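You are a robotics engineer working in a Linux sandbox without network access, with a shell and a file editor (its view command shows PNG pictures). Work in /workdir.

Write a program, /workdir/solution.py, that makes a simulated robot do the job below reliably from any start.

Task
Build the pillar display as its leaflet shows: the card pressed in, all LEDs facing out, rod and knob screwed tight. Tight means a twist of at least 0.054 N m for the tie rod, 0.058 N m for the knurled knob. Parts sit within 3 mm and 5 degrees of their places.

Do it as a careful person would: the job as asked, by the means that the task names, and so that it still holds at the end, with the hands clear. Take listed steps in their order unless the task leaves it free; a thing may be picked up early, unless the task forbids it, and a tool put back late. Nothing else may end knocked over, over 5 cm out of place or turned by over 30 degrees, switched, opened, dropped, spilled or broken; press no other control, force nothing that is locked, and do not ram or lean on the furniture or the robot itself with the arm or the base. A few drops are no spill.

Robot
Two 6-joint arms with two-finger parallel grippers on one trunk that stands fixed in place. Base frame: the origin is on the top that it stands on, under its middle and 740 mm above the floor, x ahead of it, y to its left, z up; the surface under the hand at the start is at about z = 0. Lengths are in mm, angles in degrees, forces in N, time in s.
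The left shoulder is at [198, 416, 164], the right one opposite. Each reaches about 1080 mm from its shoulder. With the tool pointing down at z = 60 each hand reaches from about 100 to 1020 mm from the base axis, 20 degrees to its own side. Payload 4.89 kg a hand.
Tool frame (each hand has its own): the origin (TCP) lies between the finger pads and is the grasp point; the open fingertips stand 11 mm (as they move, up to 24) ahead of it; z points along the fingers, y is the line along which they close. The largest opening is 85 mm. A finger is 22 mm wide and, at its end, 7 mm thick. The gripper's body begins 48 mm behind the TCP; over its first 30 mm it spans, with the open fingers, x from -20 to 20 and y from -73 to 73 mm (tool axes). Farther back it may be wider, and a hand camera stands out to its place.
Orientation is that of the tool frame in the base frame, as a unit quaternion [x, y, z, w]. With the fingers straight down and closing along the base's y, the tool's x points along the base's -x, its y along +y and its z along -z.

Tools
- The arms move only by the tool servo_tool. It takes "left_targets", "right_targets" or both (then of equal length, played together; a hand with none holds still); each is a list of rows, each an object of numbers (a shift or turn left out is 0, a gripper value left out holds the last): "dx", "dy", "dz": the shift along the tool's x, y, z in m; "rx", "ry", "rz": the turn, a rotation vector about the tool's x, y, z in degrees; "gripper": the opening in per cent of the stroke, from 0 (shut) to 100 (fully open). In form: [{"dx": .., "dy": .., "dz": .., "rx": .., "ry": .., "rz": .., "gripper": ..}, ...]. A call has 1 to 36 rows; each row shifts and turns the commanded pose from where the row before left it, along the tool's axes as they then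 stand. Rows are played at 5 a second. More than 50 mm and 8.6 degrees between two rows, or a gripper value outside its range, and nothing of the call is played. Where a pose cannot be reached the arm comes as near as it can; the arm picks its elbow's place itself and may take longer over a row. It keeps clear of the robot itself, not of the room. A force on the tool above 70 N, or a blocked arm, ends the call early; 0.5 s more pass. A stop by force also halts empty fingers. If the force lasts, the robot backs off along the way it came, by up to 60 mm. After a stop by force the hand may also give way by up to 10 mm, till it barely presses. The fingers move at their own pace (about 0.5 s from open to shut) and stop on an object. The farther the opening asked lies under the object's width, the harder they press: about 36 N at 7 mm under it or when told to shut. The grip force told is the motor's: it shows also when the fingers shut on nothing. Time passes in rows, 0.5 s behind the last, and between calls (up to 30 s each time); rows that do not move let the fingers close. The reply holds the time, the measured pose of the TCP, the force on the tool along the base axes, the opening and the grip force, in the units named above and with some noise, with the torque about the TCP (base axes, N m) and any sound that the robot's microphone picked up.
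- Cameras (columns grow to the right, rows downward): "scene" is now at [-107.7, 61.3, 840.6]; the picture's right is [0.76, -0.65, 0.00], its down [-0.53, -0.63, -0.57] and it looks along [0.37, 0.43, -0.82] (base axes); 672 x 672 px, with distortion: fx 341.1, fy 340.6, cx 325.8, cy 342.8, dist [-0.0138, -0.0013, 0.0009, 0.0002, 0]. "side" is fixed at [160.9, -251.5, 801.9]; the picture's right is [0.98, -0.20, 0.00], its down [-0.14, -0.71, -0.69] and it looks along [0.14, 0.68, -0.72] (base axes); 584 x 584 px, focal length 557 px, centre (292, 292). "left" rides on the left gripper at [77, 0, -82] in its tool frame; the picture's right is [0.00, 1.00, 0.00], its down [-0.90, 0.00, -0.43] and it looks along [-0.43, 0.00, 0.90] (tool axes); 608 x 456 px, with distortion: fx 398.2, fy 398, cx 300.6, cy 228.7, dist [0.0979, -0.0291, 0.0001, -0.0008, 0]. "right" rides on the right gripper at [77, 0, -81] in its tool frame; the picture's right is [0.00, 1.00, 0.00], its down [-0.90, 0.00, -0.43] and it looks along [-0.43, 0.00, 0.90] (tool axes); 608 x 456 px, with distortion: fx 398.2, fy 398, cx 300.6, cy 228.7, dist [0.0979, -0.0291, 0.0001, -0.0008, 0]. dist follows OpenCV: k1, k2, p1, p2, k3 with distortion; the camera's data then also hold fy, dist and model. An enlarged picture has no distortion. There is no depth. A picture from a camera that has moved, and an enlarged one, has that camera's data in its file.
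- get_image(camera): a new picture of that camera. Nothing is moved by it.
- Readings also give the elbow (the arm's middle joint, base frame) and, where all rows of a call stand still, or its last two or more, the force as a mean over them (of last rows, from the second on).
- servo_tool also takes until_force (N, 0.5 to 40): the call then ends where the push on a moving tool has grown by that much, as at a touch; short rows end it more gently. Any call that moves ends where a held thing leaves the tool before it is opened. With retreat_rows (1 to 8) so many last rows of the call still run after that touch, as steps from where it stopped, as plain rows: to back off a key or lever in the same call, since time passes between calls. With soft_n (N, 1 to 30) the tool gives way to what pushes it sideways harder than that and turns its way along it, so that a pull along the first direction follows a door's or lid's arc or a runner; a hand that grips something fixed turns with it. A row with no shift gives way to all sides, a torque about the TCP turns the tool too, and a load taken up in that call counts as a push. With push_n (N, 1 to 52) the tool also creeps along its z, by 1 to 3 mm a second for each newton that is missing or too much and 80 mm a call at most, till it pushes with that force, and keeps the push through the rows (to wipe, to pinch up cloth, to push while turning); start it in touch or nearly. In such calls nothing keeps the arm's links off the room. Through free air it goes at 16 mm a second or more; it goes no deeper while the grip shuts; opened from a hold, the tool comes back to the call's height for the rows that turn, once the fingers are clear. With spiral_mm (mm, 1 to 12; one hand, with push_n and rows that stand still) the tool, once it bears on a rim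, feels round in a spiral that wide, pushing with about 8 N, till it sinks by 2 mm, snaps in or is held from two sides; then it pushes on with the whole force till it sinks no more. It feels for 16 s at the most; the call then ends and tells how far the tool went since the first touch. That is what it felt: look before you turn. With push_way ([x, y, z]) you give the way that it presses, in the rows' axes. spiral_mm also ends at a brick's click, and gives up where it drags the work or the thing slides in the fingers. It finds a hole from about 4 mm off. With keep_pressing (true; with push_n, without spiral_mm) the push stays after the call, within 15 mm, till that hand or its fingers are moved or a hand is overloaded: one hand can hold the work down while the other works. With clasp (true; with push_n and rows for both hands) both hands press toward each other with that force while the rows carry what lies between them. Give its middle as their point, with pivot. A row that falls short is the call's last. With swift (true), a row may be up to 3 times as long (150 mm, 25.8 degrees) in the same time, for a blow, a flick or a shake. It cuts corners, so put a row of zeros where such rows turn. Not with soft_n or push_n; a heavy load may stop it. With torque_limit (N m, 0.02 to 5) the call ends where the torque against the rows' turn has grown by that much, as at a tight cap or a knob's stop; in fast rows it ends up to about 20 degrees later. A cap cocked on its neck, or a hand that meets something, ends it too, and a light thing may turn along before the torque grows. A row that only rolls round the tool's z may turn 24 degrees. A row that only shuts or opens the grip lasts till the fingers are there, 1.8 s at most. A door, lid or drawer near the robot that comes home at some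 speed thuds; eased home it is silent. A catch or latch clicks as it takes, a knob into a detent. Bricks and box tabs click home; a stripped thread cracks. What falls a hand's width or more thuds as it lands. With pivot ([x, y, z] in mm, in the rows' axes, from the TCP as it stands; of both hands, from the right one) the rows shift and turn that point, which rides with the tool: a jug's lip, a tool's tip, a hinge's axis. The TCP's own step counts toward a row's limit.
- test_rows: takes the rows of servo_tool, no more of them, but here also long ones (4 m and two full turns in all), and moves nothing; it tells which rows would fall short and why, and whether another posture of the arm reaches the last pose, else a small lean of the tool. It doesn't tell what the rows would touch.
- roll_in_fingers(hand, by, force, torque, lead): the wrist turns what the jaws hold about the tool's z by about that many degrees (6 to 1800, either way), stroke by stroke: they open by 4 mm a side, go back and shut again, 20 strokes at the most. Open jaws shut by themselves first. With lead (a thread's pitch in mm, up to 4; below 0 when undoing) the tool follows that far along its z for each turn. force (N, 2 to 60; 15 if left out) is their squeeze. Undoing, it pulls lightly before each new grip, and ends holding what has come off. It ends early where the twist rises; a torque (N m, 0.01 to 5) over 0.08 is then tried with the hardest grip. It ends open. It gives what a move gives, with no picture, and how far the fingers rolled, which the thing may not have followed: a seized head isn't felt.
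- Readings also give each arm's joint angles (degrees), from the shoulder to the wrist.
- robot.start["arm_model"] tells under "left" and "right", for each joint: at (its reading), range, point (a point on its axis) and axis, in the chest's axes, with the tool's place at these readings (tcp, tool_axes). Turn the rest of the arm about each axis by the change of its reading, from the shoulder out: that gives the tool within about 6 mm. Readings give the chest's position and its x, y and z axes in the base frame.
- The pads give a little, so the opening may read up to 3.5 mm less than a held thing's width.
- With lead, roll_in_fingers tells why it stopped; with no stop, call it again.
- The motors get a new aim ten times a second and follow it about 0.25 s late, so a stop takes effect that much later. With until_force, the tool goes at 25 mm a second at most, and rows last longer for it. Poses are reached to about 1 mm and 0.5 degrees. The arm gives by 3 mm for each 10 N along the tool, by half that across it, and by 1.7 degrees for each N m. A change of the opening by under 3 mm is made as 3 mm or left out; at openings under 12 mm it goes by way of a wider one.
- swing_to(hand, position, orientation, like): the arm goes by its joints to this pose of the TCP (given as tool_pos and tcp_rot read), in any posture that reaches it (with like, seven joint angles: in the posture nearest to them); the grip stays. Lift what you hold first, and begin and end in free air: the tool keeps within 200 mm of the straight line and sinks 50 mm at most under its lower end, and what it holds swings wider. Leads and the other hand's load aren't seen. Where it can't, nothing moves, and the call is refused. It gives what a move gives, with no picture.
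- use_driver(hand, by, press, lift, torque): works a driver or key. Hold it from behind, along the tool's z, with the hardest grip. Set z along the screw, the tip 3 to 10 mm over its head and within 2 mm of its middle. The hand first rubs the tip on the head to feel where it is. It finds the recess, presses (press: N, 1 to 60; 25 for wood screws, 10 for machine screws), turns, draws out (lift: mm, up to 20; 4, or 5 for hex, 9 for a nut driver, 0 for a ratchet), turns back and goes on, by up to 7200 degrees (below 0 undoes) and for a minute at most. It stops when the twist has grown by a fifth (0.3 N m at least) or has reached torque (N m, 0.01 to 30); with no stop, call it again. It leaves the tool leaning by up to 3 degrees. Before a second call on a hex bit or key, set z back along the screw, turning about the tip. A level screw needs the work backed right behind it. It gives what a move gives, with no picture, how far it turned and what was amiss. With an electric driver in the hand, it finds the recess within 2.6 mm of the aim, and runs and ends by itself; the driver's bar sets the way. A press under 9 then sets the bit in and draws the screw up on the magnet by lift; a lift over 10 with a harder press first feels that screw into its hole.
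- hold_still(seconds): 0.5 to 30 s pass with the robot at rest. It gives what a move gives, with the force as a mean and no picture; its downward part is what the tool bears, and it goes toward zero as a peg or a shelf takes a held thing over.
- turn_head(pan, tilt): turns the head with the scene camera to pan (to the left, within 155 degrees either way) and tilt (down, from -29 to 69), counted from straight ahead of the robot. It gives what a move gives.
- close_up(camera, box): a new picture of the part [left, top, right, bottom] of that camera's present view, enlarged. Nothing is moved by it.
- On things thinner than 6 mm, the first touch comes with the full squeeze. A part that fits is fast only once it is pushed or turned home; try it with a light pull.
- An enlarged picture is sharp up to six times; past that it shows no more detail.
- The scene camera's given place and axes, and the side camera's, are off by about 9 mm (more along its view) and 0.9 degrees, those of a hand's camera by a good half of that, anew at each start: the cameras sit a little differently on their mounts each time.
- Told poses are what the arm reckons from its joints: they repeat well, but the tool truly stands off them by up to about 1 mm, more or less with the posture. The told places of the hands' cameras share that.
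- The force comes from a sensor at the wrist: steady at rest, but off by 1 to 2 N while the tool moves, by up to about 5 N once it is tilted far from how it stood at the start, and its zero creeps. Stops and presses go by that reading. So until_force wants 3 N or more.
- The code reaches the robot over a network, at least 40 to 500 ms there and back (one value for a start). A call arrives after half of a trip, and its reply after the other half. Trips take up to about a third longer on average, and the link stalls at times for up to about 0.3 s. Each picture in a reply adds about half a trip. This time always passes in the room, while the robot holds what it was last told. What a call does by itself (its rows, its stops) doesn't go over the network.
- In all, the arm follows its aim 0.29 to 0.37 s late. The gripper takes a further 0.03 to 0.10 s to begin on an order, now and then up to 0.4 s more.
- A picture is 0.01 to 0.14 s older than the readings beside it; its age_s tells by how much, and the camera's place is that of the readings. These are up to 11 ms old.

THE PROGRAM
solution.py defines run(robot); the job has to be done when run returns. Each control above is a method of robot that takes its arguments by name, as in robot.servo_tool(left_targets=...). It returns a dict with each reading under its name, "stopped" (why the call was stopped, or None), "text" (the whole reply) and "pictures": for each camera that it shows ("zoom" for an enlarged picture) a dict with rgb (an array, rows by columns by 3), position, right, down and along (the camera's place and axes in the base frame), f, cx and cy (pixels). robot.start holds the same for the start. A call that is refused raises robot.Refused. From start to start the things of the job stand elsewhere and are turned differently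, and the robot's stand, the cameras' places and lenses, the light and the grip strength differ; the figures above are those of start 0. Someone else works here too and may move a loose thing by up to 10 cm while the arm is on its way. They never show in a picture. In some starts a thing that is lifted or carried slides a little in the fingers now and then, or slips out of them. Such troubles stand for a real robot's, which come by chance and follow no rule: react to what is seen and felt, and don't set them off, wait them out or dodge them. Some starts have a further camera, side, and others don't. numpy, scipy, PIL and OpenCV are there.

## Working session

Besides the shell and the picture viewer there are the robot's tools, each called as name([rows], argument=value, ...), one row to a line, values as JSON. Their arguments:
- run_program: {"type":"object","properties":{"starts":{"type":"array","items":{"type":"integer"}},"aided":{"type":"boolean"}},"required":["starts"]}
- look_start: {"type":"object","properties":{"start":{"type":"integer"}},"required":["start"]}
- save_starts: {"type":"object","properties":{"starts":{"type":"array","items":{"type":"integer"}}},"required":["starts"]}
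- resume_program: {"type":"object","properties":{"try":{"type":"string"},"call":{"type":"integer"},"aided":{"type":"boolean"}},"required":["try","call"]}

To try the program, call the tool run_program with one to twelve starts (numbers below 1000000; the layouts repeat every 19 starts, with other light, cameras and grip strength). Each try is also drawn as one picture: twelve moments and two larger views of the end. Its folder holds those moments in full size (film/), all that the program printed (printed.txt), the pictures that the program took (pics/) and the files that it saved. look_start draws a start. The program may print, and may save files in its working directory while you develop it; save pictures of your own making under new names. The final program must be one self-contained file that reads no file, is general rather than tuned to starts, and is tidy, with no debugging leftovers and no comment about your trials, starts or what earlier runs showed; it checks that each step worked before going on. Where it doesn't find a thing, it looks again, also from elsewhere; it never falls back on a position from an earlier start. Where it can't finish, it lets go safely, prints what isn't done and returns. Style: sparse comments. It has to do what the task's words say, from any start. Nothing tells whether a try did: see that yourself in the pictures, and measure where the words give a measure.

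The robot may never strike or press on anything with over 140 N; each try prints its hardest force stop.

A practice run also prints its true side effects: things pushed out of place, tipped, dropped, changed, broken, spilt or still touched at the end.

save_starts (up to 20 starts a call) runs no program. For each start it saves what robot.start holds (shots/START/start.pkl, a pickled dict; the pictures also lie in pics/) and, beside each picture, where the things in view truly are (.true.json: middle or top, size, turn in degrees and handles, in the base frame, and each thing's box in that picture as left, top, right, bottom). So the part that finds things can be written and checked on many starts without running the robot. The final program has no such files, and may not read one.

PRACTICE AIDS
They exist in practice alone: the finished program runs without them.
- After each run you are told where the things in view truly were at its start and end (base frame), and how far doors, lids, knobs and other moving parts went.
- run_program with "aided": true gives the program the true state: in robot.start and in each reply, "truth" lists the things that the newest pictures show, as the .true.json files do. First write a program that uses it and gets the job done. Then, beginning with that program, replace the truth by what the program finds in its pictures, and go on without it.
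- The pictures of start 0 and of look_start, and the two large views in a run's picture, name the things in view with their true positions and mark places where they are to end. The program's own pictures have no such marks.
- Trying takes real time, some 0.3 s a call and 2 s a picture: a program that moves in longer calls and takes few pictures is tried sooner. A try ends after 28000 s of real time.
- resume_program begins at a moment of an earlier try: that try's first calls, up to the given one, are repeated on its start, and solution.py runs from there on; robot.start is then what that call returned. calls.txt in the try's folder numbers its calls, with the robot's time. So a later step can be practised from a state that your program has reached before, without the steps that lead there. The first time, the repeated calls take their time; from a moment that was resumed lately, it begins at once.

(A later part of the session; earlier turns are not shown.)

```bash
cd /workdir && cat src/d_view.py src/e_find.py
```

```text
# ---------------------------------------------------------------- pictures

MOUNT = shift(76.85, 0, -81.6) @ turn(y=-25.4) @ turn(z=90)
HAND_FOCAL, HAND_CENTRE, HAND_SIZE = 398.0, np.array([300.6, 228.7]), np.array([608.0, 456.0])


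class View:
    """An undistorted picture with the pose of its camera, and the boxes and balls of the robot that hide things."""

    def __init__(self, rgb, f, centre, told, arm=None, screens=(), balls=np.zeros((0, 4))):
        self.rgb, self.f, self.centre, self.told = np.asarray(rgb, np.float32), f, np.array(centre), told
        self.arm, self.screens, self.balls, self.tensors = arm, list(screens), balls, {}
        self.smooth = cv2.GaussianBlur(self.rgb, (0, 0), 0.8)

    @property
    def T(self):
        return self.told if self.arm is None else self.told @ self.arm.eye

    def pixels(self, points):
        """The pixels of points given in the camera's frame."""
        return points[..., :2] / np.maximum(points[..., 2:], 1) * self.f + self.centre

    def project(self, points):
        return self.pixels(apply(inv(self.T), points))

    def inside(self, uv, margin=3):
        return ((uv >= margin) & (uv < np.array(self.rgb.shape[1::-1]) - 1 - margin)).all(-1)

    def visible(self, points, screens):
        """Which points are in the picture and not hidden by the boxes."""
        eye, seen = self.T[:3, 3], self.inside(self.project(points), 5)
        rays, centres = (points - eye) / norm(points - eye)[:, None], self.balls[:, :3] - eye
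        along = np.clip(rays @ centres.T, 0, norm(points - eye)[:, None])
        seen &= (norm(rays[:, None] * along[..., None] - centres) > self.balls[:, 3]).all(1)
        for T, boxes in screens + self.screens:
            p, e = apply(inv(T), points), apply(inv(T), eye)
            ray = (e - p) / norm(e - p)[:, None] + 1e-9
            a, b = ((boxes[:, None, 0] + 0.35 - p) / ray), ((boxes[:, None, 1] - 0.35 - p) / ray)
            enter, leave = np.minimum(a, b).max(-1), np.maximum(a, b).min(-1)
            seen &= ~((enter < leave) & (leave > 0) & (enter < norm(e - p))).any(0)
        return seen

    def sample(self, image, uv):
        uv = np.asarray(uv, np.float32)
        grid = uv.reshape(len(uv), -1, 2)
        values = np.concatenate([cv2.remap(image, part[..., 0], part[..., 1], cv2.INTER_LINEAR)
                                 for part in np.array_split(grid, len(grid) // 30000 + 1)])
        return values.reshape(uv.shape[:-1] + image.shape[2:])

    def strength(self, uv, normals, blur):
        """How clearly an edge with these normals shows at the pixels, from 0 to 1."""
        blur = round(4 * blur) / 4
        if blur not in self.tensors:
            image = cv2.GaussianBlur(np.log(self.rgb + 15), (0, 0), blur)
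            gx, gy = (cv2.Sobel(image, cv2.CV_32F, *d) * blur / 4 for d in ((1, 0), (0, 1)))
            self.tensors[blur] = np.stack([(gx * gx).sum(2), 2 * (gx * gy).sum(2), (gy * gy).sum(2)], -1)
        xx, xy, yy = np.moveaxis(self.sample(self.tensors[blur], uv), -1, 0)
        nx, ny = np.moveaxis(normals, -1, 0)
        across = np.sqrt(np.maximum(xx * nx * nx + xy * nx * ny + yy * ny * ny, 0))
        return across / (across + 2 * np.sqrt(np.maximum(xx + yy - across ** 2, 0)) + 0.08)

    def colour(self, points):
        return self.sample(self.smooth, self.project(points)) + 4


def edges_of(thing, eye):
    """A thing's edges in its own frame, with the outlines of its round pieces as seen from eye."""
    edges = list(thing.shape.edges)
    e = apply(inv(thing.T), eye)
    bearing, distance = math.atan2(e[1], e[0]), max(math.hypot(e[0], e[1]), 1e-6)
    for r, foot, top in thing.shape.rounds:
        half = math.acos(min(r / distance, 1))
        for z in (foot, top):
            facing = (e[2] > top) if z == top else (e[2] < foot)
            span = math.pi if facing else half
            angles = bearing + np.linspace(-span, span, 13 if facing else 7)
            rim = np.c_[r * np.cos(angles), r * np.sin(angles), np.full(len(angles), z)]
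            edges += list(np.stack([rim[:-1], rim[1:]], 1)) if span > 0.1 else []
        for a in (bearing - half, bearing + half) if half > 0.1 else ():
            edges.append([(r * math.cos(a), r * math.sin(a), z) for z in (foot, top)])
    return np.array(edges, float).reshape(-1, 2, 3)


class Match:
    """Lays the edges of some things, moved together about a frame, over those in a picture.

    With along, only the edges that run that way are used.
    """

    def __init__(self, view, things, frame, others=(), along=None):
        self.view, self.things, self.frame = view, things, frame
        self.x = np.zeros(6)
        points, tangents, owners = [], [], []
        for k, thing in enumerate(things):
            edges = apply(thing.T, edges_of(thing, view.T[:3, 3]))
            lengths = norm(np.diff(view.project(edges), axis=1)[:, 0])
            for (a, b), length in zip(edges, lengths):
                count = min(int(1.1 * math.sqrt(max(length - 2, 0))), 30)
                points += [a + (b - a) * (i + 0.75) / (count + 0.5) for i in range(count)]
                tangents += [(b - a) / norm(b - a)] * count
                owners += [k] * count
        points, tangents = np.reshape(points, (-1, 3)), np.reshape(tangents, (-1, 3))
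        screens = [(t.T, t.shape.screens) for t in things] + [(t.T, t.shape.boxes + [[-1.5], [1.5]]) for t in others]
        seen = view.visible(points, screens)
        if along is not None:
            seen &= np.abs(tangents @ along) > 0.7
        self.owners = np.array(owners, int)[seen]
        self.points = apply(inv(frame), points[seen])
        self.tangents = tangents[seen] @ frame[:3, :3]
        self.fits = np.zeros(len(self.points), bool)
        self.scale = view.f / np.median(norm(points - view.T[:3, 3])) if len(points) else 1.0

    @property
    def T(self):
        return self.frame @ twist(self.x)

    @property
    def change(self):
        """The motion, in the base frame, that takes the things to where they were seen."""
        return self.T @ inv(self.frame)

    def pixels(self, x, points=None):
        return self.view.project(apply(self.frame @ twist(x), self.points if points is None else points))

    def normals(self):
        t = self.pixels(self.x, self.points + 0.1 * self.tangents) - self.pixels(self.x)
        return t[:, ::-1] * (-1, 1) / np.maximum(norm(t), 1e-9)[:, None]

    def search(self, reach, step=1.2):
        """Tries every twist within reach, on a grid that moves the edges by step at a time."""
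        if len(self.points) < 5:
            return self
        grid, moves, uv = [], [], self.pixels(self.x)
        step = max(step * self.scale, 1.5)
        for axis in np.nonzero(reach)[0]:
            moves.append(self.pixels(self.x + np.eye(6)[axis]) - uv)
            count = min(math.ceil(reach[axis] * np.percentile(norm(moves[-1]), 80) / step), 14)
            grid.append(np.linspace(-reach[axis], reach[axis], 2 * count + 1))
        grid = np.array(list(itertools.product(*grid)))
        pick = slice(None, None, len(uv) // 250 + 1)
        tried = uv[pick] + np.einsum('ga,anj->gnj', grid, np.array(moves)[:, pick])
        score = self.view.strength(tried, self.normals()[pick], step / 2).mean(1)
        score *= 1 - 0.04 * ((grid / np.abs(grid).max(0)) ** 2).sum(1)
        self.x[np.nonzero(reach)[0]] += grid[score.argmax()]
        return self

    def find_edges(self, reach):
        """For each point, the best edge across it within reach (pixels)."""
        uv, n = self.pixels(self.x), self.normals()
        across, along = np.arange(-math.ceil(reach) - 1.5, math.ceil(reach) + 1.6, 0.5), np.arange(-2, 3)
        grid = uv[:, None, None] + n[:, None, None] * across[:, None, None] \
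            + (n[:, ::-1] * (1, -1))[:, None, None] * along[:, None]
        profile = self.view.sample(self.view.smooth, grid).mean(2)
        slope = norm(profile[:, 3:] - profile[:, :-3]) / 1.5
        across = (across[3:] + across[:-3])[1:-1] / 2
        middle = slope[:, 1:-1]
        peaks = (middle >= slope[:, :-2]) & (middle > slope[:, 2:]) & (middle > 1.8)
        score = peaks * middle * np.exp(-0.5 * (across / (0.7 * reach)) ** 2)
        k, rows = score.argmax(1), np.arange(len(uv))
        a, b, c = slope[rows, k], slope[rows, k + 1], slope[rows, k + 2]
        self.targets = uv + n * (across[k] + 0.25 * np.clip((a - c) / (a - 2 * b + c - 1e-9), -1, 1))[:, None]
        self.across, self.found = n, (score.max(1) > 0) & self.view.inside(uv, 4)

    def errors(self, uv):
        return ((uv - self.targets) * self.across).sum(1)

    def refine(self, sigma, reaches=(1.8, 1.0, 0.6)):
        refine([self], sigma, reaches)
        return self

    def support(self, thing=None):
        """The share of the visible edge that the picture bears out."""
        fits = self.fits if thing is None else self.fits[self.owners == self.things.index(thing)]
        return fits.sum() / (len(fits) + 4)


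def refine(matches, sigma, reaches=(1.8, 1.0, 0.6)):
    """Least squares over the twist that the matches share; sigma is how far each of its parts is thought to be off."""
    matches, sigma = [m for m in matches if len(m.points) >= 5], np.array(sigma, float)
    free = np.eye(6)[sigma > 0]
    for reach, least in zip(reaches, np.linspace(3, 1.5, len(reaches))):
        spans = [max(reach * m.scale, least) for m in matches]
        for m, span in zip(matches, spans):
            m.find_edges(span)

        def residuals(v):
            e = np.concatenate([4 * m.errors(m.pixels(v @ free))[m.found] / span for m, span in zip(matches, spans)])
            return np.r_[np.sign(e) * np.sqrt(np.log1p(e ** 2) / 3), v / sigma[sigma > 0]]
        if matches and len(free):
            x = least_squares(residuals, free @ matches[0].x, method='lm').x @ free
            for m in matches:
                m.x = x.copy()
    for m in matches:
        m.fits = m.found & (np.abs(m.errors(m.pixels(m.x))) < max(0.8, 0.3 * m.scale))


# ---------------------------------------------------------------- finding things on the table

CELL = 2.5
SURE = {'base': 0.7, 'holder': 0.6, 'rack': 0.42, 'cap': 0.65, 'knob': 0.75}  # the score of a plain find
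# The height of a thing's top, its half sizes, its colour, and the turns that have to be told apart.
TOPS = {'base': (34, 65, 65, 'dark', (0, 90, 180, 270)), 'holder': (28, 80, 55, 'light', (0, 180)),
        'rack': (28, 50, 105, 'light', (0, 180)), 'cap': (12, 49.5, 49.5, 'red', (0,)), 'knob': (17, 14, 14, 'dark', (0,))}


def ramp(value, low, high):
    return np.clip((value - low) / (high - low), 0, 1)


def colours(view):
    """How far each pixel is the teal mat, or something dark, light or red that stands on it."""
    if not hasattr(view, 'classes'):
        r, g, b = np.log(cv2.GaussianBlur(view.rgb, (0, 0), 0.9) + 4).transpose(2, 0, 1)
        warm, blue = r - g, b - g
        teal = (warm < -0.22) & (np.abs(blue + 0.03) < 0.13)
        warm, blue = (c - (np.median(c[teal]) if teal.mean() > 0.02 else d) for c, d in ((warm, -0.35), (blue, 0)))
        mat = (1 - ramp(warm, 0.1, 0.24)) * (1 - ramp(np.abs(blue), 0.09, 0.18)) * ramp(warm, -0.5, -0.3)
        sums = cv2.resize(np.dstack([mat * g, mat]), None, fx=0.125, fy=0.125, interpolation=cv2.INTER_AREA)
        sums = cv2.resize(cv2.GaussianBlur(sums, (0, 0), 5) + 1e-3 * sums.mean((0, 1)), g.shape[::-1])
        bright = g - sums[..., 0] / (sums[..., 1] + 1e-9)
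        red = ramp(warm, 0.65, 0.95)
        grey = (1 - mat) * (1 - red) * ramp(warm, 0, 0.15)
        view.classes = {'mat': mat, 'red': red, 'dark': grey * ramp(bright, 0, -0.25),
                        'light': grey * ramp(bright, -0.3, -0.05), 'blue': ramp(blue, 0.12, 0.3),
                        'green': ramp(blue, -0.1, -0.25) * ramp(warm, 0.4, 0.25),
                        'brass': ramp(blue, -0.3, -0.5) * ramp(warm, 0.25, 0.4)}
    return view.classes


class Plan:
    """A picture redrawn as seen from above, true for what lies at height z."""

    def __init__(self, view, z, region, cell=CELL):
        xs, ys = (np.arange(low, high, cell) for low, high in region)
        self.points = np.stack(np.broadcast_arrays(xs[None], ys[:, None], float(z)), -1)
        self.view, self.uv, self.cell = view, view.project(self.points), cell
        self.valid = view.inside(self.uv, 1)

    def __getitem__(self, colour):
        return self.view.sample(colours(self.view)[colour].astype(np.float32), self.uv)

    def mean(self, image, hx, hy, yaw, inner, outer):
        """The mean, about each cell, over the band between two distances from a turned rectangle."""
        reach = math.ceil((math.hypot(hx, hy) + outer) / self.cell)
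        x, y = np.meshgrid(*[np.arange(-reach, reach + 1) * self.cell] * 2)
        c, s = math.cos(math.radians(yaw or 0)), math.sin(math.radians(yaw or 0))
        d = np.hypot(x, y) - hx if yaw is None else np.maximum(np.abs(c * x + s * y) - hx, np.abs(c * y - s * x) - hy)
        band = ramp(d - inner, -self.cell / 2, self.cell / 2) * ramp(outer - d, -self.cell / 2, self.cell / 2)
        return cv2.filter2D(image, -1, band / band.sum(), borderType=cv2.BORDER_CONSTANT)

    def peaks(self, scores, yaws, count, apart):
        best, which = np.max(scores, 0), np.argmax(scores, 0)
        for _ in range(count):
            k = np.unravel_index(best.argmax(), best.shape)
            yield float(best[k]), flat(*self.points[k][:2], yaws[which[k]] or 0)
            best = np.where(norm(self.points - self.points[k]) < apart, -1, best)


def detect(view, thing, riders, region):
    """Places at which the picture may show a thing that stands on the table, as (score, pose)."""
    z, hx, hy, colour, _ = TOPS[thing.kind]
    plan = Plan(view, z, region)
    if not plan.valid.any():
        return []
    own, mat, kind = plan[colour], plan['mat'], thing.kind
    filled = (1 - mat) * plan.valid
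    if kind == 'knob':
        yaws = [None]
        scores = [plan.mean(own, hx, hy, None, -20, -2) * plan.mean(mat, hx, hy, None, 7, 16)]
    else:
        yaws = range(0, 90 if hx == hy else 180, 4)
        ring = mat if kind != 'base' else (1 - own) * plan.valid
        scores = [(plan.mean(0.6 * own + 0.4 * filled, hx, hy, a, -20, -1) + plan.mean(ring, hx, hy, a, 1, 10) - 1)
                  * np.sqrt(np.abs(plan.mean(own, hx, hy, a, -200, 0))) for a in yaws]
    found = [(score, *orient(view, thing, riders, T)) for score, T in plan.peaks(scores, yaws, 5, hx) if score > 0.12]
    return [(math.sqrt(score * support) / SURE[kind], T) for score, support, T in found]


def orient(view, thing, riders, T, reach=7.0):
    """Fits a thing near T, turned each way that its outline allows; gives the best (support, pose)."""
    kept, found, turning = thing.local, [], thing.kind != 'knob'
    for a in TOPS[thing.kind][4]:
        thing.local = T @ turn(z=a)
        match = Match(view, [thing] + riders, thing.local).search((reach, reach, 0, 0, 0, 0.6 * reach * turning))
        match.refine((8, 8, 6 * turning, 0, 0, 5 * turning))
        thing.local = level(match.T)
        support = match.support()
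        if thing.kind == 'rack' and riders:
            support = max(support + 0.5 * np.clip(greenness(view, riders), -0.1, 0.1), 0)
            support *= 0.3 + 0.7 * ramp(min(match.support(module) for module in riders), 0.1, 0.35)
        found.append((support * likeness(view, thing, riders), thing.local))
        note('orient', thing.kind, a, f'{match.support():.2f} {found[-1][0]:.2f}') if reach < 5 else 0  # DBG
    thing.local = kept
    return max(found, key=lambda f: f[0])


def level(T):
    return flat(T[0, 3], T[1, 3], yaw_of(T))


def greenness(view, modules):
    """How much greener the modules' top edges are at the back than at the LEDs; below zero if they face the other way."""
    sides = [np.concatenate([apply(m.T, [(x, y, 119.5) for x in range(-20, 21, 4)]) for m in modules]) for y in (3.5, -4)]
    seen = view.visible(sides[0], []) & view.visible(sides[1], [])
    back, front = (np.log(view.colour(points)) @ (-0.5, 1, -0.5) for points in sides)
    return float(np.median((back - front)[seen])) if seen.any() else 0.0


def tint(view, part, screens=()):
    """How far the card shows blue, or the rod brass, where it should be, from 0 to 1; None if it is hidden."""
    sign, points = 1, [(x, 0, z) for x in (-17, 17) for z in range(28, 58, 4)] + [(x, 0, 56) for x in range(-15, 16, 5)]
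    if part.kind == 'rod':
        sign, points = -1, [(0, 0, z) for z in range(30, 120, 6)]
    points = apply(part.T, points)
    points = points[view.visible(points, list(screens))]
    if len(points) > 3:
        return ramp(np.percentile(np.log(view.colour(points)) @ (0, -sign, sign), 70), 0.14, 0.3)


def likeness(view, thing, riders):
    """Whether the marks that tell a thing's kind and its front are where they should be, from 0 to 1."""
    def screens(but=None):
        return [(t.T, t.shape.screens) for t in [thing] + riders if t is not but]

    def seen(things, points):
        points = np.concatenate([apply(t.T, points) for t in things])
        return points[view.visible(points, screens())]
    if thing.kind == 'holder':
        tints = [tint(view, t, screens(t)) for t in riders if t.kind != 'post']
        return 0.4 + 0.6 * np.mean([0.5 if t is None else t for t in tints] or [1])
    if thing.kind == 'base':
        slot = seen([thing], lattice(range(-18, 19, 4), (13.5, 20.5), (42,)))
        top = seen([thing], lattice((-55, -20, 20, 55), (-55, -20, 55), (34,)))
        if min(len(slot), len(top)) < 3:
            return 0.8
        return 0.3 + 0.7 * ramp(np.median(np.log(view.colour(slot))) - np.median(np.log(view.colour(top))), 0.05, 0.3)
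    if thing.kind == 'rack' and riders:
        faces = seen(riders, lattice((-22, 0, 22), (-6.5, 6.5), (40, 60, 80, 100, 112)))
        own = np.maximum(colours(view)['dark'], colours(view)['green']).astype(np.float32)
        return 0.3 + 0.7 * ramp(view.sample(own, view.project(faces)).mean(), 0.15, 0.4) if len(faces) else 0.8
    return 1.0


def table_ends(views):
    """The far, left and right ends of the mat."""
    region = ((-100, 1300), (-1800, 1800))
    plans = [Plan(v, 0, region, 10) for v in views]
    mat = np.max([cv2.erode((p['mat'] > 0.6).astype(np.uint8), np.ones((3, 3))) for p in plans], 0)
    count, labels, stats, _ = cv2.connectedComponentsWithStats(mat)
    large = np.isin(labels, [k for k in range(1, count) if stats[k, cv2.CC_STAT_AREA] > 150])
    x, y = plans[0].points[large][:, :2].T
    return np.percentile(x, 99.7) + 10, np.percentile(y, 99.8) + 10, np.percentile(y, 0.2) - 10


def bare_mat(views, region, cell=5):
    """A plan of the table, with where any of the views shows the mat and where something light."""
    plans = [Plan(v, 0, region, cell) for v in views]
    doubts = [np.ones((1 + 2 * round(25 / cell) * (v.arm is None),) * 2) for v in views]
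    mat = np.max([cv2.erode(p['mat'], doubt) for p, doubt in zip(plans, doubts)], 0)
    return plans[0], mat, np.max([p['light'] for p in plans], 0)


def find_leaflet(views, things, region):
    """The middle of the leaflet's front edge, with x pointing to its back; None if it is not seen."""
    plan, mat, light = bare_mat(views, region)
    for thing in things:
        mat[box_distances(plan.points, thing.T, thing.shape.boxes) < 8] = 1
    paper, yaws, scores = (0.4 + 0.6 * light) * (1 - mat), range(-16, 17, 2), []
    for yaw in yaws:
        def mean(image, x, y, hx, hy):
            offset = apply(turn(z=yaw), (x, y, 0))[:2] / plan.cell
            return cv2.warpAffine(plan.mean(image, hx, hy, yaw, -200, 0), np.c_[np.eye(2), -offset], image.shape[::-1])
        scores.append(mean(paper, 20, 0, 20, 210) + mean(paper, 80, 0, 40, 210) + mean(mat, -15, 0, 15, 210)
                      + 0.25 * (mean(mat, 15, 230, 15, 20) + mean(mat, 15, -230, 15, 20)))
    score, T = next(plan.peaks(scores, yaws, 1, 0))
    return T if score > 1.8 else None
```

```bash
cd /workdir && cat src/ee_stray.py src/f_rig.py
```

```text
# ---------------------------------------------------------------- finding a part that has fallen

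# Long edges by which a part is hooked onto a line in space.
GUIDES = {
    'card': [((20, 0, 7), (20, 0, 59)), ((-20, 0, 59), (20, 0, 59))],
    'rod': [((r, 0, 7), (r, 0, 123)) for r in (3, 7, 12)],
    'post': [((7.5, y, 2), (7.5, y, 139)) for y in (7.5, 2.1)],
    'module': [((x, y, z), (x, y, 120 - z)) for x, y, z in ((29.4, -6.5, 0), (33, 0, 1.3), (24.5, 6.5, 2))]
    + [((-29.4, -6.5, 120), (29.4, -6.5, 120)), ((-24.5, 6.5, 118), (24.5, 6.5, 118))],
    'cap': [((49.5, -49.5, z), (49.5, 49.5, z)) for z in (0, 12)],
}
# Colours on a part: where they are, and on which face along y (0 for any).
MARKS = {
    'card': [('blue', lattice((-16.5, 16.5), (0,), (14, 35, 55)), 0), ('blue', lattice((0,), (0,), (18, 27)), 0),
             ('brass', lattice((-8, 8), (0,), (3.5,)), 0), ('light', lattice((-7, 7), (0,), (43,)), 0)],
    'rod': [('brass', lattice((0,), (0,), range(12, 120, 15)), 0)],
    'post': [],
    'module': [('green', lattice((-20, 0, 20), (6.5,), (6, 33, 60, 87, 114)), 1),
               ('dark', lattice((-24, 0, 24), (-6.5,), (6, 33, 60, 87, 114)), -1)],
    'cap': [('red', lattice((-42, 0, 42), (-42, 42), (6,)), 0)],
    'knob': [('dark', lattice((-7, 7), (-7, 7), (5, 12)), 0)],
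}


def placed(poses, points):
    return np.einsum('nij,kj->nki', poses[:, :3, :3], points) + poses[:, None, :3, 3]


def segments(view):
    """The straight edges in a picture, each as the rays to its two ends."""
    r, g, b = np.log(view.rgb + 15).transpose(2, 0, 1)
    images = (33 * (r + g + b) - 290, 128 + 110 * (r - g), 128 + 110 * (b - g))
    found = [cv2.createLineSegmentDetector().detect(np.clip(image, 0, 255).astype(np.uint8))[0] for image in images]
    uv = np.concatenate([f.reshape(-1, 2, 2) for f in found if f is not None] or [np.zeros((0, 2, 2))])
    uv = uv[norm(uv[:, 1] - uv[:, 0]) > 16]
    return np.concatenate([(uv - view.centre) / view.f, np.ones((len(uv), 2, 1))], -1) @ view.T[:3, :3].T


def edge_strength(views, points, tangents, blur):
    """How clearly edges through the points show, on the whole, in the views that take them in."""
    total = count = 0
    for view in views:
        uv = view.project(points)
        normals = unit(view.project(points + tangents) - uv)[..., ::-1] * (-1, 1)
        total, count = total + view.strength(uv, normals, blur) * view.inside(uv), count + view.inside(uv)
    return (total / (count + 0.5)).mean(-1)


def distances(points, things):
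    return np.min([box_distances(points, t.T, t.shape.boxes) for t in things], 0)


def strange_lines(views, part, things, centre, count=50):
    """The clearest straight edges in space that belong to none of the things and might be the part's."""
    rays, lines, longest = [segments(view) for view in views], [], np.ptp(part.shape.bounds, axis=0).max() + 8
    for i, j in itertools.combinations(range(len(views)), 2):
        a, b = views[i].T[:3, 3], views[j].T[:3, 3]
        planes = [unit(np.cross(rays[k][:, 0], rays[k][:, 1])) for k in (i, j)]
        p, q = np.nonzero(np.abs(planes[0] @ planes[1].T) < 0.98)
        ends = np.concatenate([
            eye + r * (((other - eye) @ n.T)[:, None] / (np.einsum('nkj,nj->nk', r, n) + 1e-12))[..., None]
            for eye, other, r, n in ((a, b, rays[i][p], planes[1][q]), (b, a, rays[j][q], planes[0][p]))], 1)
        along = np.einsum('nkj,nj->nk', ends, unit(ends[:, 1] - ends[:, 0]))
        shared = np.minimum(along[:, 1], along[:, 2:].max(1)) - np.maximum(along[:, 0], along[:, 2:].min(1))
        ends = np.take_along_axis(ends, along.argsort(1)[:, [0, 3], None], 1)
        length = np.ptp(along, axis=1)
        lines.append(ends[(shared > 0.5 * length) & (length > 25) & (length < longest) & (ends[..., 2].min(1) > -5)
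                          & (ends[..., 2].max(1) < 230) & (norm(ends.mean(1)[:, :2] - centre) < 330)])
    lines = np.concatenate(lines)
    points = lines[:, :1] + np.linspace(0.05, 0.95, 10)[:, None] * (lines[:, 1:] - lines[:, :1])
    if not len(lines):
        return []
    score = edge_strength(views, points, unit(lines[:, 1:] - lines[:, :1]), 1.25)
    score *= np.sqrt(norm(lines[:, 1] - lines[:, 0])) * (distances(points, things) > 1.5).mean(1) ** 2
    for view in views if MARKS[part.kind] else ():
        own = np.max([colours(view)[mark[0]] for mark in MARKS[part.kind]], 0).astype(np.float32)
        uv = view.project(points)
        score *= 0.5 + 0.5 * np.where(view.inside(uv), view.sample(cv2.dilate(own, np.ones((7, 7))), uv), 0.7).mean(1)
    chosen = []
    while len(chosen) < count and score.any():
        chosen.append(lines[score.argmax()])
        score[np.minimum(norm(lines - chosen[-1]).max(1), norm(lines - chosen[-1][::-1]).max(1)) < 4] = 0
    return chosen


def frame_on(a, b):
    """A frame midway between two points, with z along them."""
    T, z = shift(*(a + b) / 2), unit(b - a)
    x = unit(np.cross(z, (0.13, 0.57, 0.81)))
    T[:3, :3] = np.c_[x, np.cross(z, x), z]
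    return T


def hooked(kind, line):
    """Poses of a part that lay one of its long edges along the line."""
    rolls, poses = np.array([turn(z=a) for a in range(0, 360, 5 if kind in ('card', 'module', 'cap') else 20)]), []
    for guide in np.array(GUIDES[kind], float):
        spare = (norm(guide[1] - guide[0]) - norm(line[1] - line[0])) / 2
        for ends, along in itertools.product((line, line[::-1]), (0,) if spare < 3 else (-spare, spare)):
            poses += [frame_on(*ends) @ shift(z=along) @ rolls @ inv(frame_on(*guide))] if spare > -6 else []
    return np.concatenate(poses or [np.zeros((0, 4, 4))])


def knob_poses(things, centre):
    """Poses of the knob, standing or lying, on the table and on top of the things."""
    spots = lattice(*[np.arange(c - 250, c + 250, 4) for c in centre], (0,))
    for thing in things:
        for low, high in thing.shape.boxes:
            over = (np.abs(apply(inv(thing.T), spots) - (low + high) / 2) < (high - low) / 2)[:, :2].all(1)
            spots[over, 2] = np.maximum(spots[over, 2], thing.T[2, 3] + high[2])
    ways = [np.eye(4)] + [flat(0, 0, a, 13.6) @ turn(y=90) @ shift(z=-8.5) for a in range(0, 180, 30)]
    poses = np.repeat(np.array(ways)[None], len(spots), 0)
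    poses[..., :3, 3] += spots[:, None]
    return poses.reshape(-1, 4, 4)


def colour_score(views, kind, poses, things=()):
    """How far a part at each pose shows its colours where the things don't hide it, from 0 to 1."""
    total, count = np.full(len(poses), 0.5), np.ones(len(poses))
    for view, (colour, points, face) in itertools.product(views, MARKS[kind]):
        points = placed(poses, points)
        uv = view.project(points)
        facing = face * (unit(view.T[:3, 3] - poses[:, :3, 3]) * poses[:, :3, 1]).sum(1) >= 0.3 * abs(face)
        seen = view.inside(uv) & facing[:, None]
        if things:
            seen &= view.visible(points.reshape(-1, 3), [(t.T, t.shape.screens) for t in things]).reshape(seen.shape)
        total += (view.sample(colours(view)[colour].astype(np.float32), uv) * seen).sum(1)
        count += seen.sum(1)
    return total / count


def resting(shape, poses, things):
    """Which poses are borne by the table or a thing, and sunk into neither."""
    low, high = shape.bounds
    good = placed(poses, np.concatenate([lattice(*b.T) for b in shape.screens]))[..., 2].min(1) > -5
    core = placed(poses[good], lattice((0,), (0,), np.linspace(0.3, 0.7, 3) * high[2]))
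    skin = placed(poses[good], lattice(*np.linspace(low, high, 3).T))
    good[good] = (distances(core, things).max(1) > 0) & (np.minimum(distances(skin, things), skin[..., 2]).min(1) < 7)
    return good


def likely_poses(views, part, things, centre, count=24):
    """Poses that a fallen part may have, the likeliest first."""
    kind, shape = part.kind, part.shape
    poses = knob_poses(things, centre) if kind == 'knob' else np.concatenate(
        [hooked(kind, line) for line in strange_lines(views, part, things, centre)] + [np.zeros((0, 4, 4))])
    poses = poses[resting(shape, poses, things)]
    if not len(poses):
        return []
    score = colour_score(views, kind, poses)
    poses, score = poses[score >= 0.6 * score.max()], score[score >= 0.6 * score.max()]
    edges = [(a, b, round(norm(b - a) / 14 + 0.3)) for a, b in shape.edges]
    spots = np.array([(a + (b - a) * (k + 0.5) / n, unit(b - a)) for a, b, n in edges for k in range(n)])
    if len(spots):
        score *= np.concatenate([
            edge_strength(views, placed(some, spots[:, 0]), placed(some, spots[:, 1]) - some[:, None, :3, 3], 1.5)
            for some in np.array_split(poses, len(poses) // 2000 + 1)])
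    marks, chosen = placed(poses, lattice((0,), (0,), (0, shape.height)) + shape.bounds[1] * (0, 1, 0) * (kind == 'module')), []
    while len(chosen) < count and score.any():
        k = score.argmax()
        chosen.append(poses[k])
        score[norm(marks - marks[k]).max(1) < 6] = 0
    return chosen


def settle(views, part, T, things, rough=True):
    """Fits a part near pose T to all the views; gives how well it shows, from 0 to 1, and the pose."""
    ghost, sigma = Thing(part.kind, T), (4, 4, 4, 4, 4, 0 if part.shape.rounds else 8)
    for reaches in ((4, 3, 2), (1.8, 1.0, 0.6))[not rough:]:
        matches = [Match(view, [ghost], ghost.T @ shift(z=part.shape.height / 2), things) for view in views]
        refine(matches, sigma, reaches)
        ghost.local = max(matches, key=lambda m: len(m.points)).change @ ghost.T
    support = sum(m.fits.sum() for m in matches) / (sum(len(m.fits) for m in matches) + 30)
    colour = colour_score(views, part.kind, ghost.T[None], things)[0] if MARKS[part.kind] else 1
    return support * (0.4 + 0.6 * colour) * resting(part.shape, ghost.T[None], things)[0], ghost.T


def candidates(views, part, things, centre, seeds):
    """The poses in which the views may show a part, as (score, pose), the best first."""
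    poses = list(seeds) + likely_poses(views, part, things, centre)
    return sorted((settle(views, part, T, things) for T in poses), key=lambda f: -f[0])


def brightness_within(match, part, grid):
    """For each twist, how much of a dark part's ends would lie on something much brighter than the part."""
    points = apply(part.T, np.concatenate([lattice(np.linspace(a[0] + 1, b[0] - 1, 9), ((a[1] + b[1]) / 2,),
                                                   (a[2] + 1, a[2] + 8, b[2] - 8, b[2] - 1)) for a, b in part.shape.boxes]))
    points = apply(inv(match.frame), points[match.view.visible(points, [])])
    if len(points) < 5:
        return 0.0
    uv = np.array([match.pixels(x + match.x, points) for x in grid])
    level = np.log(match.view.sample(match.view.smooth, uv).min(-1) + 8)
    return ramp(level - np.median(level), 0.5, 0.9).mean(1)


def pad_frame(arm):
    """An upright frame between the pads, with y along the line on which they close."""
    frame = arm.T @ shift(z=PAD)
    frame[:3, 0] = unit(np.cross(frame[:3, 1], UP))
    frame[:3, 2] = np.cross(frame[:3, 0], frame[:3, 1])
    return frame


def hanging(views, part, arm):
    """The pose of a held part that best fits the pictures, if it may have slid down and swung between the pads."""
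    before, frame = part.T, pad_frame(arm)
    tips = apply(arm.T, lattice((-11, 11), (0,), (fingertip(arm.opening),)))
    least, most = -5, part.corners()[:, 2].max() - tips[:, 2].min()
    if part.kind == 'rod':
        least, most = (most - 36, most) if arm.opening < 9 else (least, most - 33)
    firm, tall, found = abs(arm.opening - arm.gripped) < 0.8, part.shape.height > 50, []
    grid = np.array([(0, 0, z, 0, 0.4 * a, 0) for z in np.arange(-3, 3, 0.5) for a in range(-25 * tall, 25 * tall + 1)])
    for view in views:
        view.told = views[-1].told
    for anchor in np.arange(least, max(most, 1) + 2, 6.0):
        ghost = Thing(part.kind, raised(before, -anchor))
        matches = [m for m in (Match(view, [ghost], frame) for view in views) if len(m.points) >= 5]
        refine(matches, (0, 1, 0, 0.7 if firm else 2, 0, 1), (1.2, 0.6) if firm else (2.5, 1.2, 0.6))
        slide, swing = np.abs(anchor - grid[:, 2]), np.abs(grid[:, 4])
        score = firm * (0.03 * (slide < 1.1) * (swing < 0.7) - 0.002 * slide)
        score -= 0.02 * swing ** 2 / (2 + slide + arm.slid)
        for m in matches:
            strength = m.view.strength(np.array([m.pixels(x + m.x) for x in grid]), m.normals(), 1.25)
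            crossing = np.abs(m.tangents[:, 1]) > 0.7
            score += (strength[:, crossing].sum(1) / (crossing.sum() + 3) + 0.7 * strength[:, ~crossing].mean(1)
                      - (0.8 * brightness_within(m, ghost, grid) if part.kind == 'module' else 0)) / len(matches)
        found += [(score.max(), frame @ twist(grid[score.argmax()]) @ inv(frame) @ ghost.T)] if matches else []
    ghost = Thing(part.kind, max(found, key=lambda f: f[0], default=(0, before))[1])
    matches = [Match(view, [ghost], frame, along=frame[:3, 1]) for view in views]
    refine(matches, (0.4 * tall, 0, 1, 0, 0.5 * tall, 0), (1.2, 0.6))
    return matches[-1].change @ ghost.T


def swung(view, part, arm):
    """The pose of the held cap, which may swing far between the pads."""
    frame, found = pad_frame(arm), []
    for slide, swing in itertools.product((0, 6, 12), sorted(range(-36, 37, 6), key=abs)):
        ghost = Thing(part.kind, frame @ shift(z=-slide) @ turn(y=swing) @ inv(frame) @ part.T)
        for sigma, reaches in ((3, (4, 2.5, 1.2)), (0.5, (1.2, 0.6)))[not found:]:
            match = Match(view, [ghost], frame).refine((sigma, 1, sigma, 0.7, sigma, 1), reaches)
            ghost.local = match.change @ ghost.T
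        found.append((match.support() + 0.17 * (not found), ghost.T))
        if found[-1][0] > 0.8:
            break
    return max(found, key=lambda f: f[0])[1]


# ---------------------------------------------------------------- moving

class Dropped(Trouble):
    """The held part has left the fingers."""


class NoWay(Trouble):
    """No free path leads to a pose."""


def rows_along(start, poses, step, angle=8.0):
    """Rows that lead from start through the poses, none longer than step or angle."""
    rows, last = [], start
    for goal in poses:
        distance, degrees = gap(last, goal)
        count = max(1, math.ceil(max(distance / step, degrees / angle) - 1e-6))
        for T in [blend(last, goal, (k + 1) / count) for k in range(count)]:
            v = untwist(inv(last) @ T) * (1e-3, 1e-3, 1e-3, 1, 1, 1)
            rows.append(dict(zip(('dx', 'dy', 'dz', 'rx', 'ry', 'rz'), v.tolist())))
            last = T
    return rows


def curve(arm, configs, step=44.0, angle=7.5):
    """Poses along the configs, each about a row from the last."""
    poses = []
    for a, b in zip(configs, configs[1:]):
        fine = arm.pose(np.linspace(a, b, 9))
        need = np.array([gap(p, q) for p, q in zip(fine, fine[1:])]).max(0) * 8 / (step, angle)
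        poses += list(arm.pose(np.linspace(a, b, math.ceil(need.max()) + 1))[1:])
    return poses or [arm.pose(configs[-1])]


class Rig:
    """The robot: its calls, and paths that keep clear of what is known."""

    def __init__(self, robot):
        self.robot = robot
        self.robot = Spy(robot)  # DBG
        chest = robot.start['chest position']
        self.arms = [Arm(name, np.add(robot.start['arm_model'][name]['point'][0], chest)) for name in ('left', 'right')]
        self.world, self.sounds = World(self.arms), ''
        self.read(robot.start)
        for arm in self.arms:
            arm.aim = arm.T

    def read(self, reply):
        self.reply = reply
        self.sounds += str(reply.get('heard', ''))
        for arm in self.arms:
            arm.T = shift(*reply[arm.name + '_tool_pos'])
            arm.T[:3, :3] = Rotation.from_quat(reply[arm.name + '_tcp_rot']).as_matrix()
            arm.opening = float(reply[arm.name + '_gripper_width'])
        return reply

    def force(self, arm):
        return np.array(self.reply.get(arm.name + '_mean force', self.reply[arm.name + '_wrist_force']), float)

    def servo(self, arm, rows, **options):
        self.read(self.robot.servo_tool(**{arm.name + '_targets': rows}, **options))
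        trace(self, arm, rows, options)  # DBG
        return self.reply

    def move(self, arm, poses, step=48.0, angle=8.2, pressing=False, **options):
        """Moves through the poses. True if it got there, False if a touch that was asked for ended it."""
        poses = np.array(poses).reshape(-1, 4, 4)
        if self.in_the_way(arm, poses) and not self.world.other(arm).shut:
            self.park(self.world.other(arm), [arm.T, *poses[::-2]])
        rows = rows_along(arm.aim, poses, step, angle) + [{}, {}]
        for first in range(0, len(rows), 36):
            stopped = self.servo(arm, rows[first:first + 36], **options)['stopped']
            short = any('out of reach' in key for key in self.reply)
            if stopped or short:
                break
        distance, degrees = gap(poses[-1], arm.T)
        errs(arm, poses[-1], len(rows)) if not stopped else 0  # DBG
        close = distance < 2 and degrees < 1 and not stopped
        pressing = (pressing or norm(self.force(arm)) > 12) and not stopped and not short
        arm.aim = poses[-1] if pressing else blend(poses[-1], arm.T, 0.3 if close else 1)
        if arm.held is not None and (arm.opening < 0.8 or 'left the tool' in (stopped or '')):
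            raise Dropped(f'the {arm.held.kind} left the fingers')
        if short or not stopped and distance > 7 + 0.3 * norm(self.force(arm)):
            self.world.margin = min(self.world.margin + 3 * short, 6)
            stopped = 'it fell short'
        if stopped and 'as was asked' not in stopped:
            self.world.shunned[arm].append(poses[-1])
            raise Trouble(f'the {arm.name} arm did not get there: {stopped}')
        return not stopped

    def grip(self, arm, opening):
        arm.shut = opening == 0
        if arm.shut or abs(opening - arm.opening) > 2:
            self.servo(arm, [{'gripper': min(100.0, opening / 0.852)}])

    def load(self, arm):
        return arm.held and part_balls(arm.held.shape, arm.held.local)

    def route(self, arm, goal):
        """A path to the goal with room to spare, or None. A long way leads over the top of everything."""
        opening, load = arm.opening, self.load(arm)
        start, end = arm.config(arm.aim), arm.config(goal)
        ends = self.world.room(arm, [arm.aim, goal], opening, load=load)
        if ends[1] < -0.5:
            return None
        heights, best, most = [None, 0, 490, 580, 650, 720], None, -np.inf
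        if norm(goal[:2, 3] - arm.aim[:2, 3]) > 120:
            balls = arm.carried(np.array([arm.aim, goal]), hand_balls(opening) if load is None else load)
            over = max(np.array([start[2], end[2]]) + OVERHEAD - (balls[..., 2] - balls[..., 3]).min(1))
            heights = [min(over, 720), min(over + 70, 720)] + heights
        for height in heights:
            configs = [start, end]
            if height is not None:
                tops = [np.r_[c[:2], max(height, start[2], end[2]), c[3:]] for c in (start, end)]
                for top in tops:
                    rise = min(top[2] + arm.WRIST * math.sin(top[3]) - arm.SHOULDER, 720)
                    top[1] = min(top[1], arm.WRIST * math.cos(top[3]) + math.sqrt(740 ** 2 - rise ** 2))
                configs = [start] + tops + [end]
            poses = curve(arm, configs)
            dense = np.array(curve(arm, configs, 14, 5))
            room = self.world.room(arm, dense, opening, load=load)
            apart = [norm(dense[:, :3, 3] - T[:3, 3]) for T in (arm.aim, goal)]
            need = np.minimum.reduce([np.full(len(room), 12.0)] + [e - 1 + 0.08 * d for e, d in zip(ends, apart)])
            if (room >= need).all():
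                return poses
            if (room >= np.minimum(need, 0)).all() and (room - need).min() > most:
                best, most = poses, (room - need).min()
        return best

    def arm_gap(self, arm, poses, others):
        """For each pose of the other arm, its least distance from this arm at any of the poses."""
        balls = [np.concatenate([a.links(T)[1], a.body(T, 85)], 1)
                 for a, T in ((arm, np.array(poses)), (self.world.other(arm), np.array(others)))]
        return ball_gaps(balls[1], balls[0].reshape(-1, 4))

    def in_the_way(self, arm, path):
        """Whether the other arm stands too near a path of this one."""
        other = [self.world.other(arm).T]
        return self.arm_gap(arm, path, other)[0] < min(25, self.arm_gap(arm, [arm.T], other)[0] - 1)

    def retreats(self, arm, poses):
        """Paths that take an arm up and away from poses of the other one, the best first."""
        heading, (low, high) = arm.config(arm.T)[0], self.world.swing(arm)
        stances = [(r, z, 0) for r in (300, 420, 540, 660) for z in (640, 760)] + [(260, 860, -1), (420, 860, -1)]
        spots = np.array([(h, *stance, 0, 0) for stance in stances
                          for h in np.clip(np.r_[heading, np.radians(np.arange(-120, 121, 10))], low, high)])
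        spots = np.unique(spots, axis=0)
        parked = arm.pose(spots)
        apart = np.array([self.arm_gap(arm, [T], poses).min() for T in parked])
        cost = np.maximum(150 - apart, 0) + 25 * np.abs(spots[:, 0] - heading) + np.abs(spots[:, 1] - 420) / 20
        cost[(self.world.room(arm, parked, arm.opening, load=self.load(arm)) < 5)
             | (apart < min(30, self.arm_gap(arm, [arm.T], poses).min() + 5))] = np.inf
        return filter(None, (self.route(arm, parked[k]) for k in np.argsort(cost)[:16] if cost[k] < np.inf))

    def park(self, arm, poses, in_turn=False):
        """Takes an arm away from poses of the other one; in turn, the other may first have to make way."""
        best = None
        for path in self.retreats(arm, poses):
            if not self.in_the_way(arm, path):
                return self.move(arm, path)
            best = best or path
        if best and in_turn and self.park(self.world.other(arm), [arm.T] + best[::-2]):
            return self.park(arm, poses[1:])

    def travel(self, arm, goal, parking=True):
        """Goes to the goal by a free path; the arms make way for each other."""
        for attempt in range(3):
            path = self.route(arm, goal)
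            if path and not self.in_the_way(arm, path):
                steps = list(zip([arm.aim] + path, path))[-2:] if goal[2, 3] < 300 else []
                back = ([arm.aim] + path)[:-6:-1]
                self.move(arm, path[:len(path) - len(steps)]
                          + [blend(a, b, f) for a, b in steps for f in (0.34, 0.67, 1)])
                if norm(self.force(arm)) < 12:
                    return
                self.move(arm, back, 25)
                break
            if not (path and parking and attempt < 2 and self.park(self.world.other(arm), [arm.T] + path[::-2], True)):
                break
        self.world.shunned[arm].append(goal)
        raise NoWay(f'the {arm.name} arm has no free path')

    def feel(self, arm, goal, force=6.0, step=4.0, slack=0.0):
        """Goes toward the goal; True if it meets something twice at one place, or once within slack of the goal."""
        last = None
        for _ in range(5):
            if self.move(arm, goal, step, until_force=force):
                return False
            if gap(goal, arm.T)[0] < slack or last is not None and gap(last, arm.T)[0] < 1:
                break
            last = arm.T
        return True

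    def view(self, arm, tool, rgb=np.zeros((456, 608, 3)), f=HAND_FOCAL, centre=HAND_CENTRE):
        """The view from the hand at a tool pose; without a picture it tells what could be seen from there."""
        other = self.world.other(arm)
        screens = [(tool, finger_boxes(arm.opening) + [[-2], [2]])]
        if arm.held is not None:
            screens.append((tool @ arm.held.local, arm.held.shape.screens))
        balls = [arm.links(tool[None])[1][0, :19], other.links(other.T[None])[1][0], arm.column, other.column]
        return View(rgb, f, centre, tool @ MOUNT, arm, screens, np.concatenate(balls))

    def enlarged(self, camera, edges):
        picture = self.robot.close_up(camera=camera, box=edges)['pictures']['zoom']
        T = shift(*picture['position'])
        T[:3, :3] = Rotation.from_matrix(np.transpose([picture[k] for k in ('right', 'down', 'along')])).as_matrix()
        return picture['rgb'], picture['f'], (picture['cx'], picture['cy']), T

    def picture(self, arm, points=None, margin=12.0):
        """A picture from the hand, enlarged to the points if there are any."""
        low, size = np.zeros(2), HAND_SIZE
        if points is not None:
            uv = np.clip(self.view(arm, arm.T).project(points), 0, HAND_SIZE)
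            size = HAND_SIZE * np.clip(((np.ptp(uv, axis=0) + 2 * margin) / HAND_SIZE).max(), 0.2, 1)
            low = np.clip((uv.min(0) + uv.max(0) - size) / 2, 0, HAND_SIZE - size)
        rgb, f, centre, camera = self.enlarged(arm.name, np.r_[low, np.minimum(low + size, HAND_SIZE)].round().tolist())
        tool = camera @ inv(MOUNT)
        tool[:3, 3] = arm.T[:3, 3]
        return self.view(arm, tool, rgb, f, centre)

    def head_picture(self, pan, tilt):
        self.read(self.robot.turn_head(pan=pan, tilt=tilt))
        return View(*self.enlarged('scene', [0, 0, 672, 672]))
```

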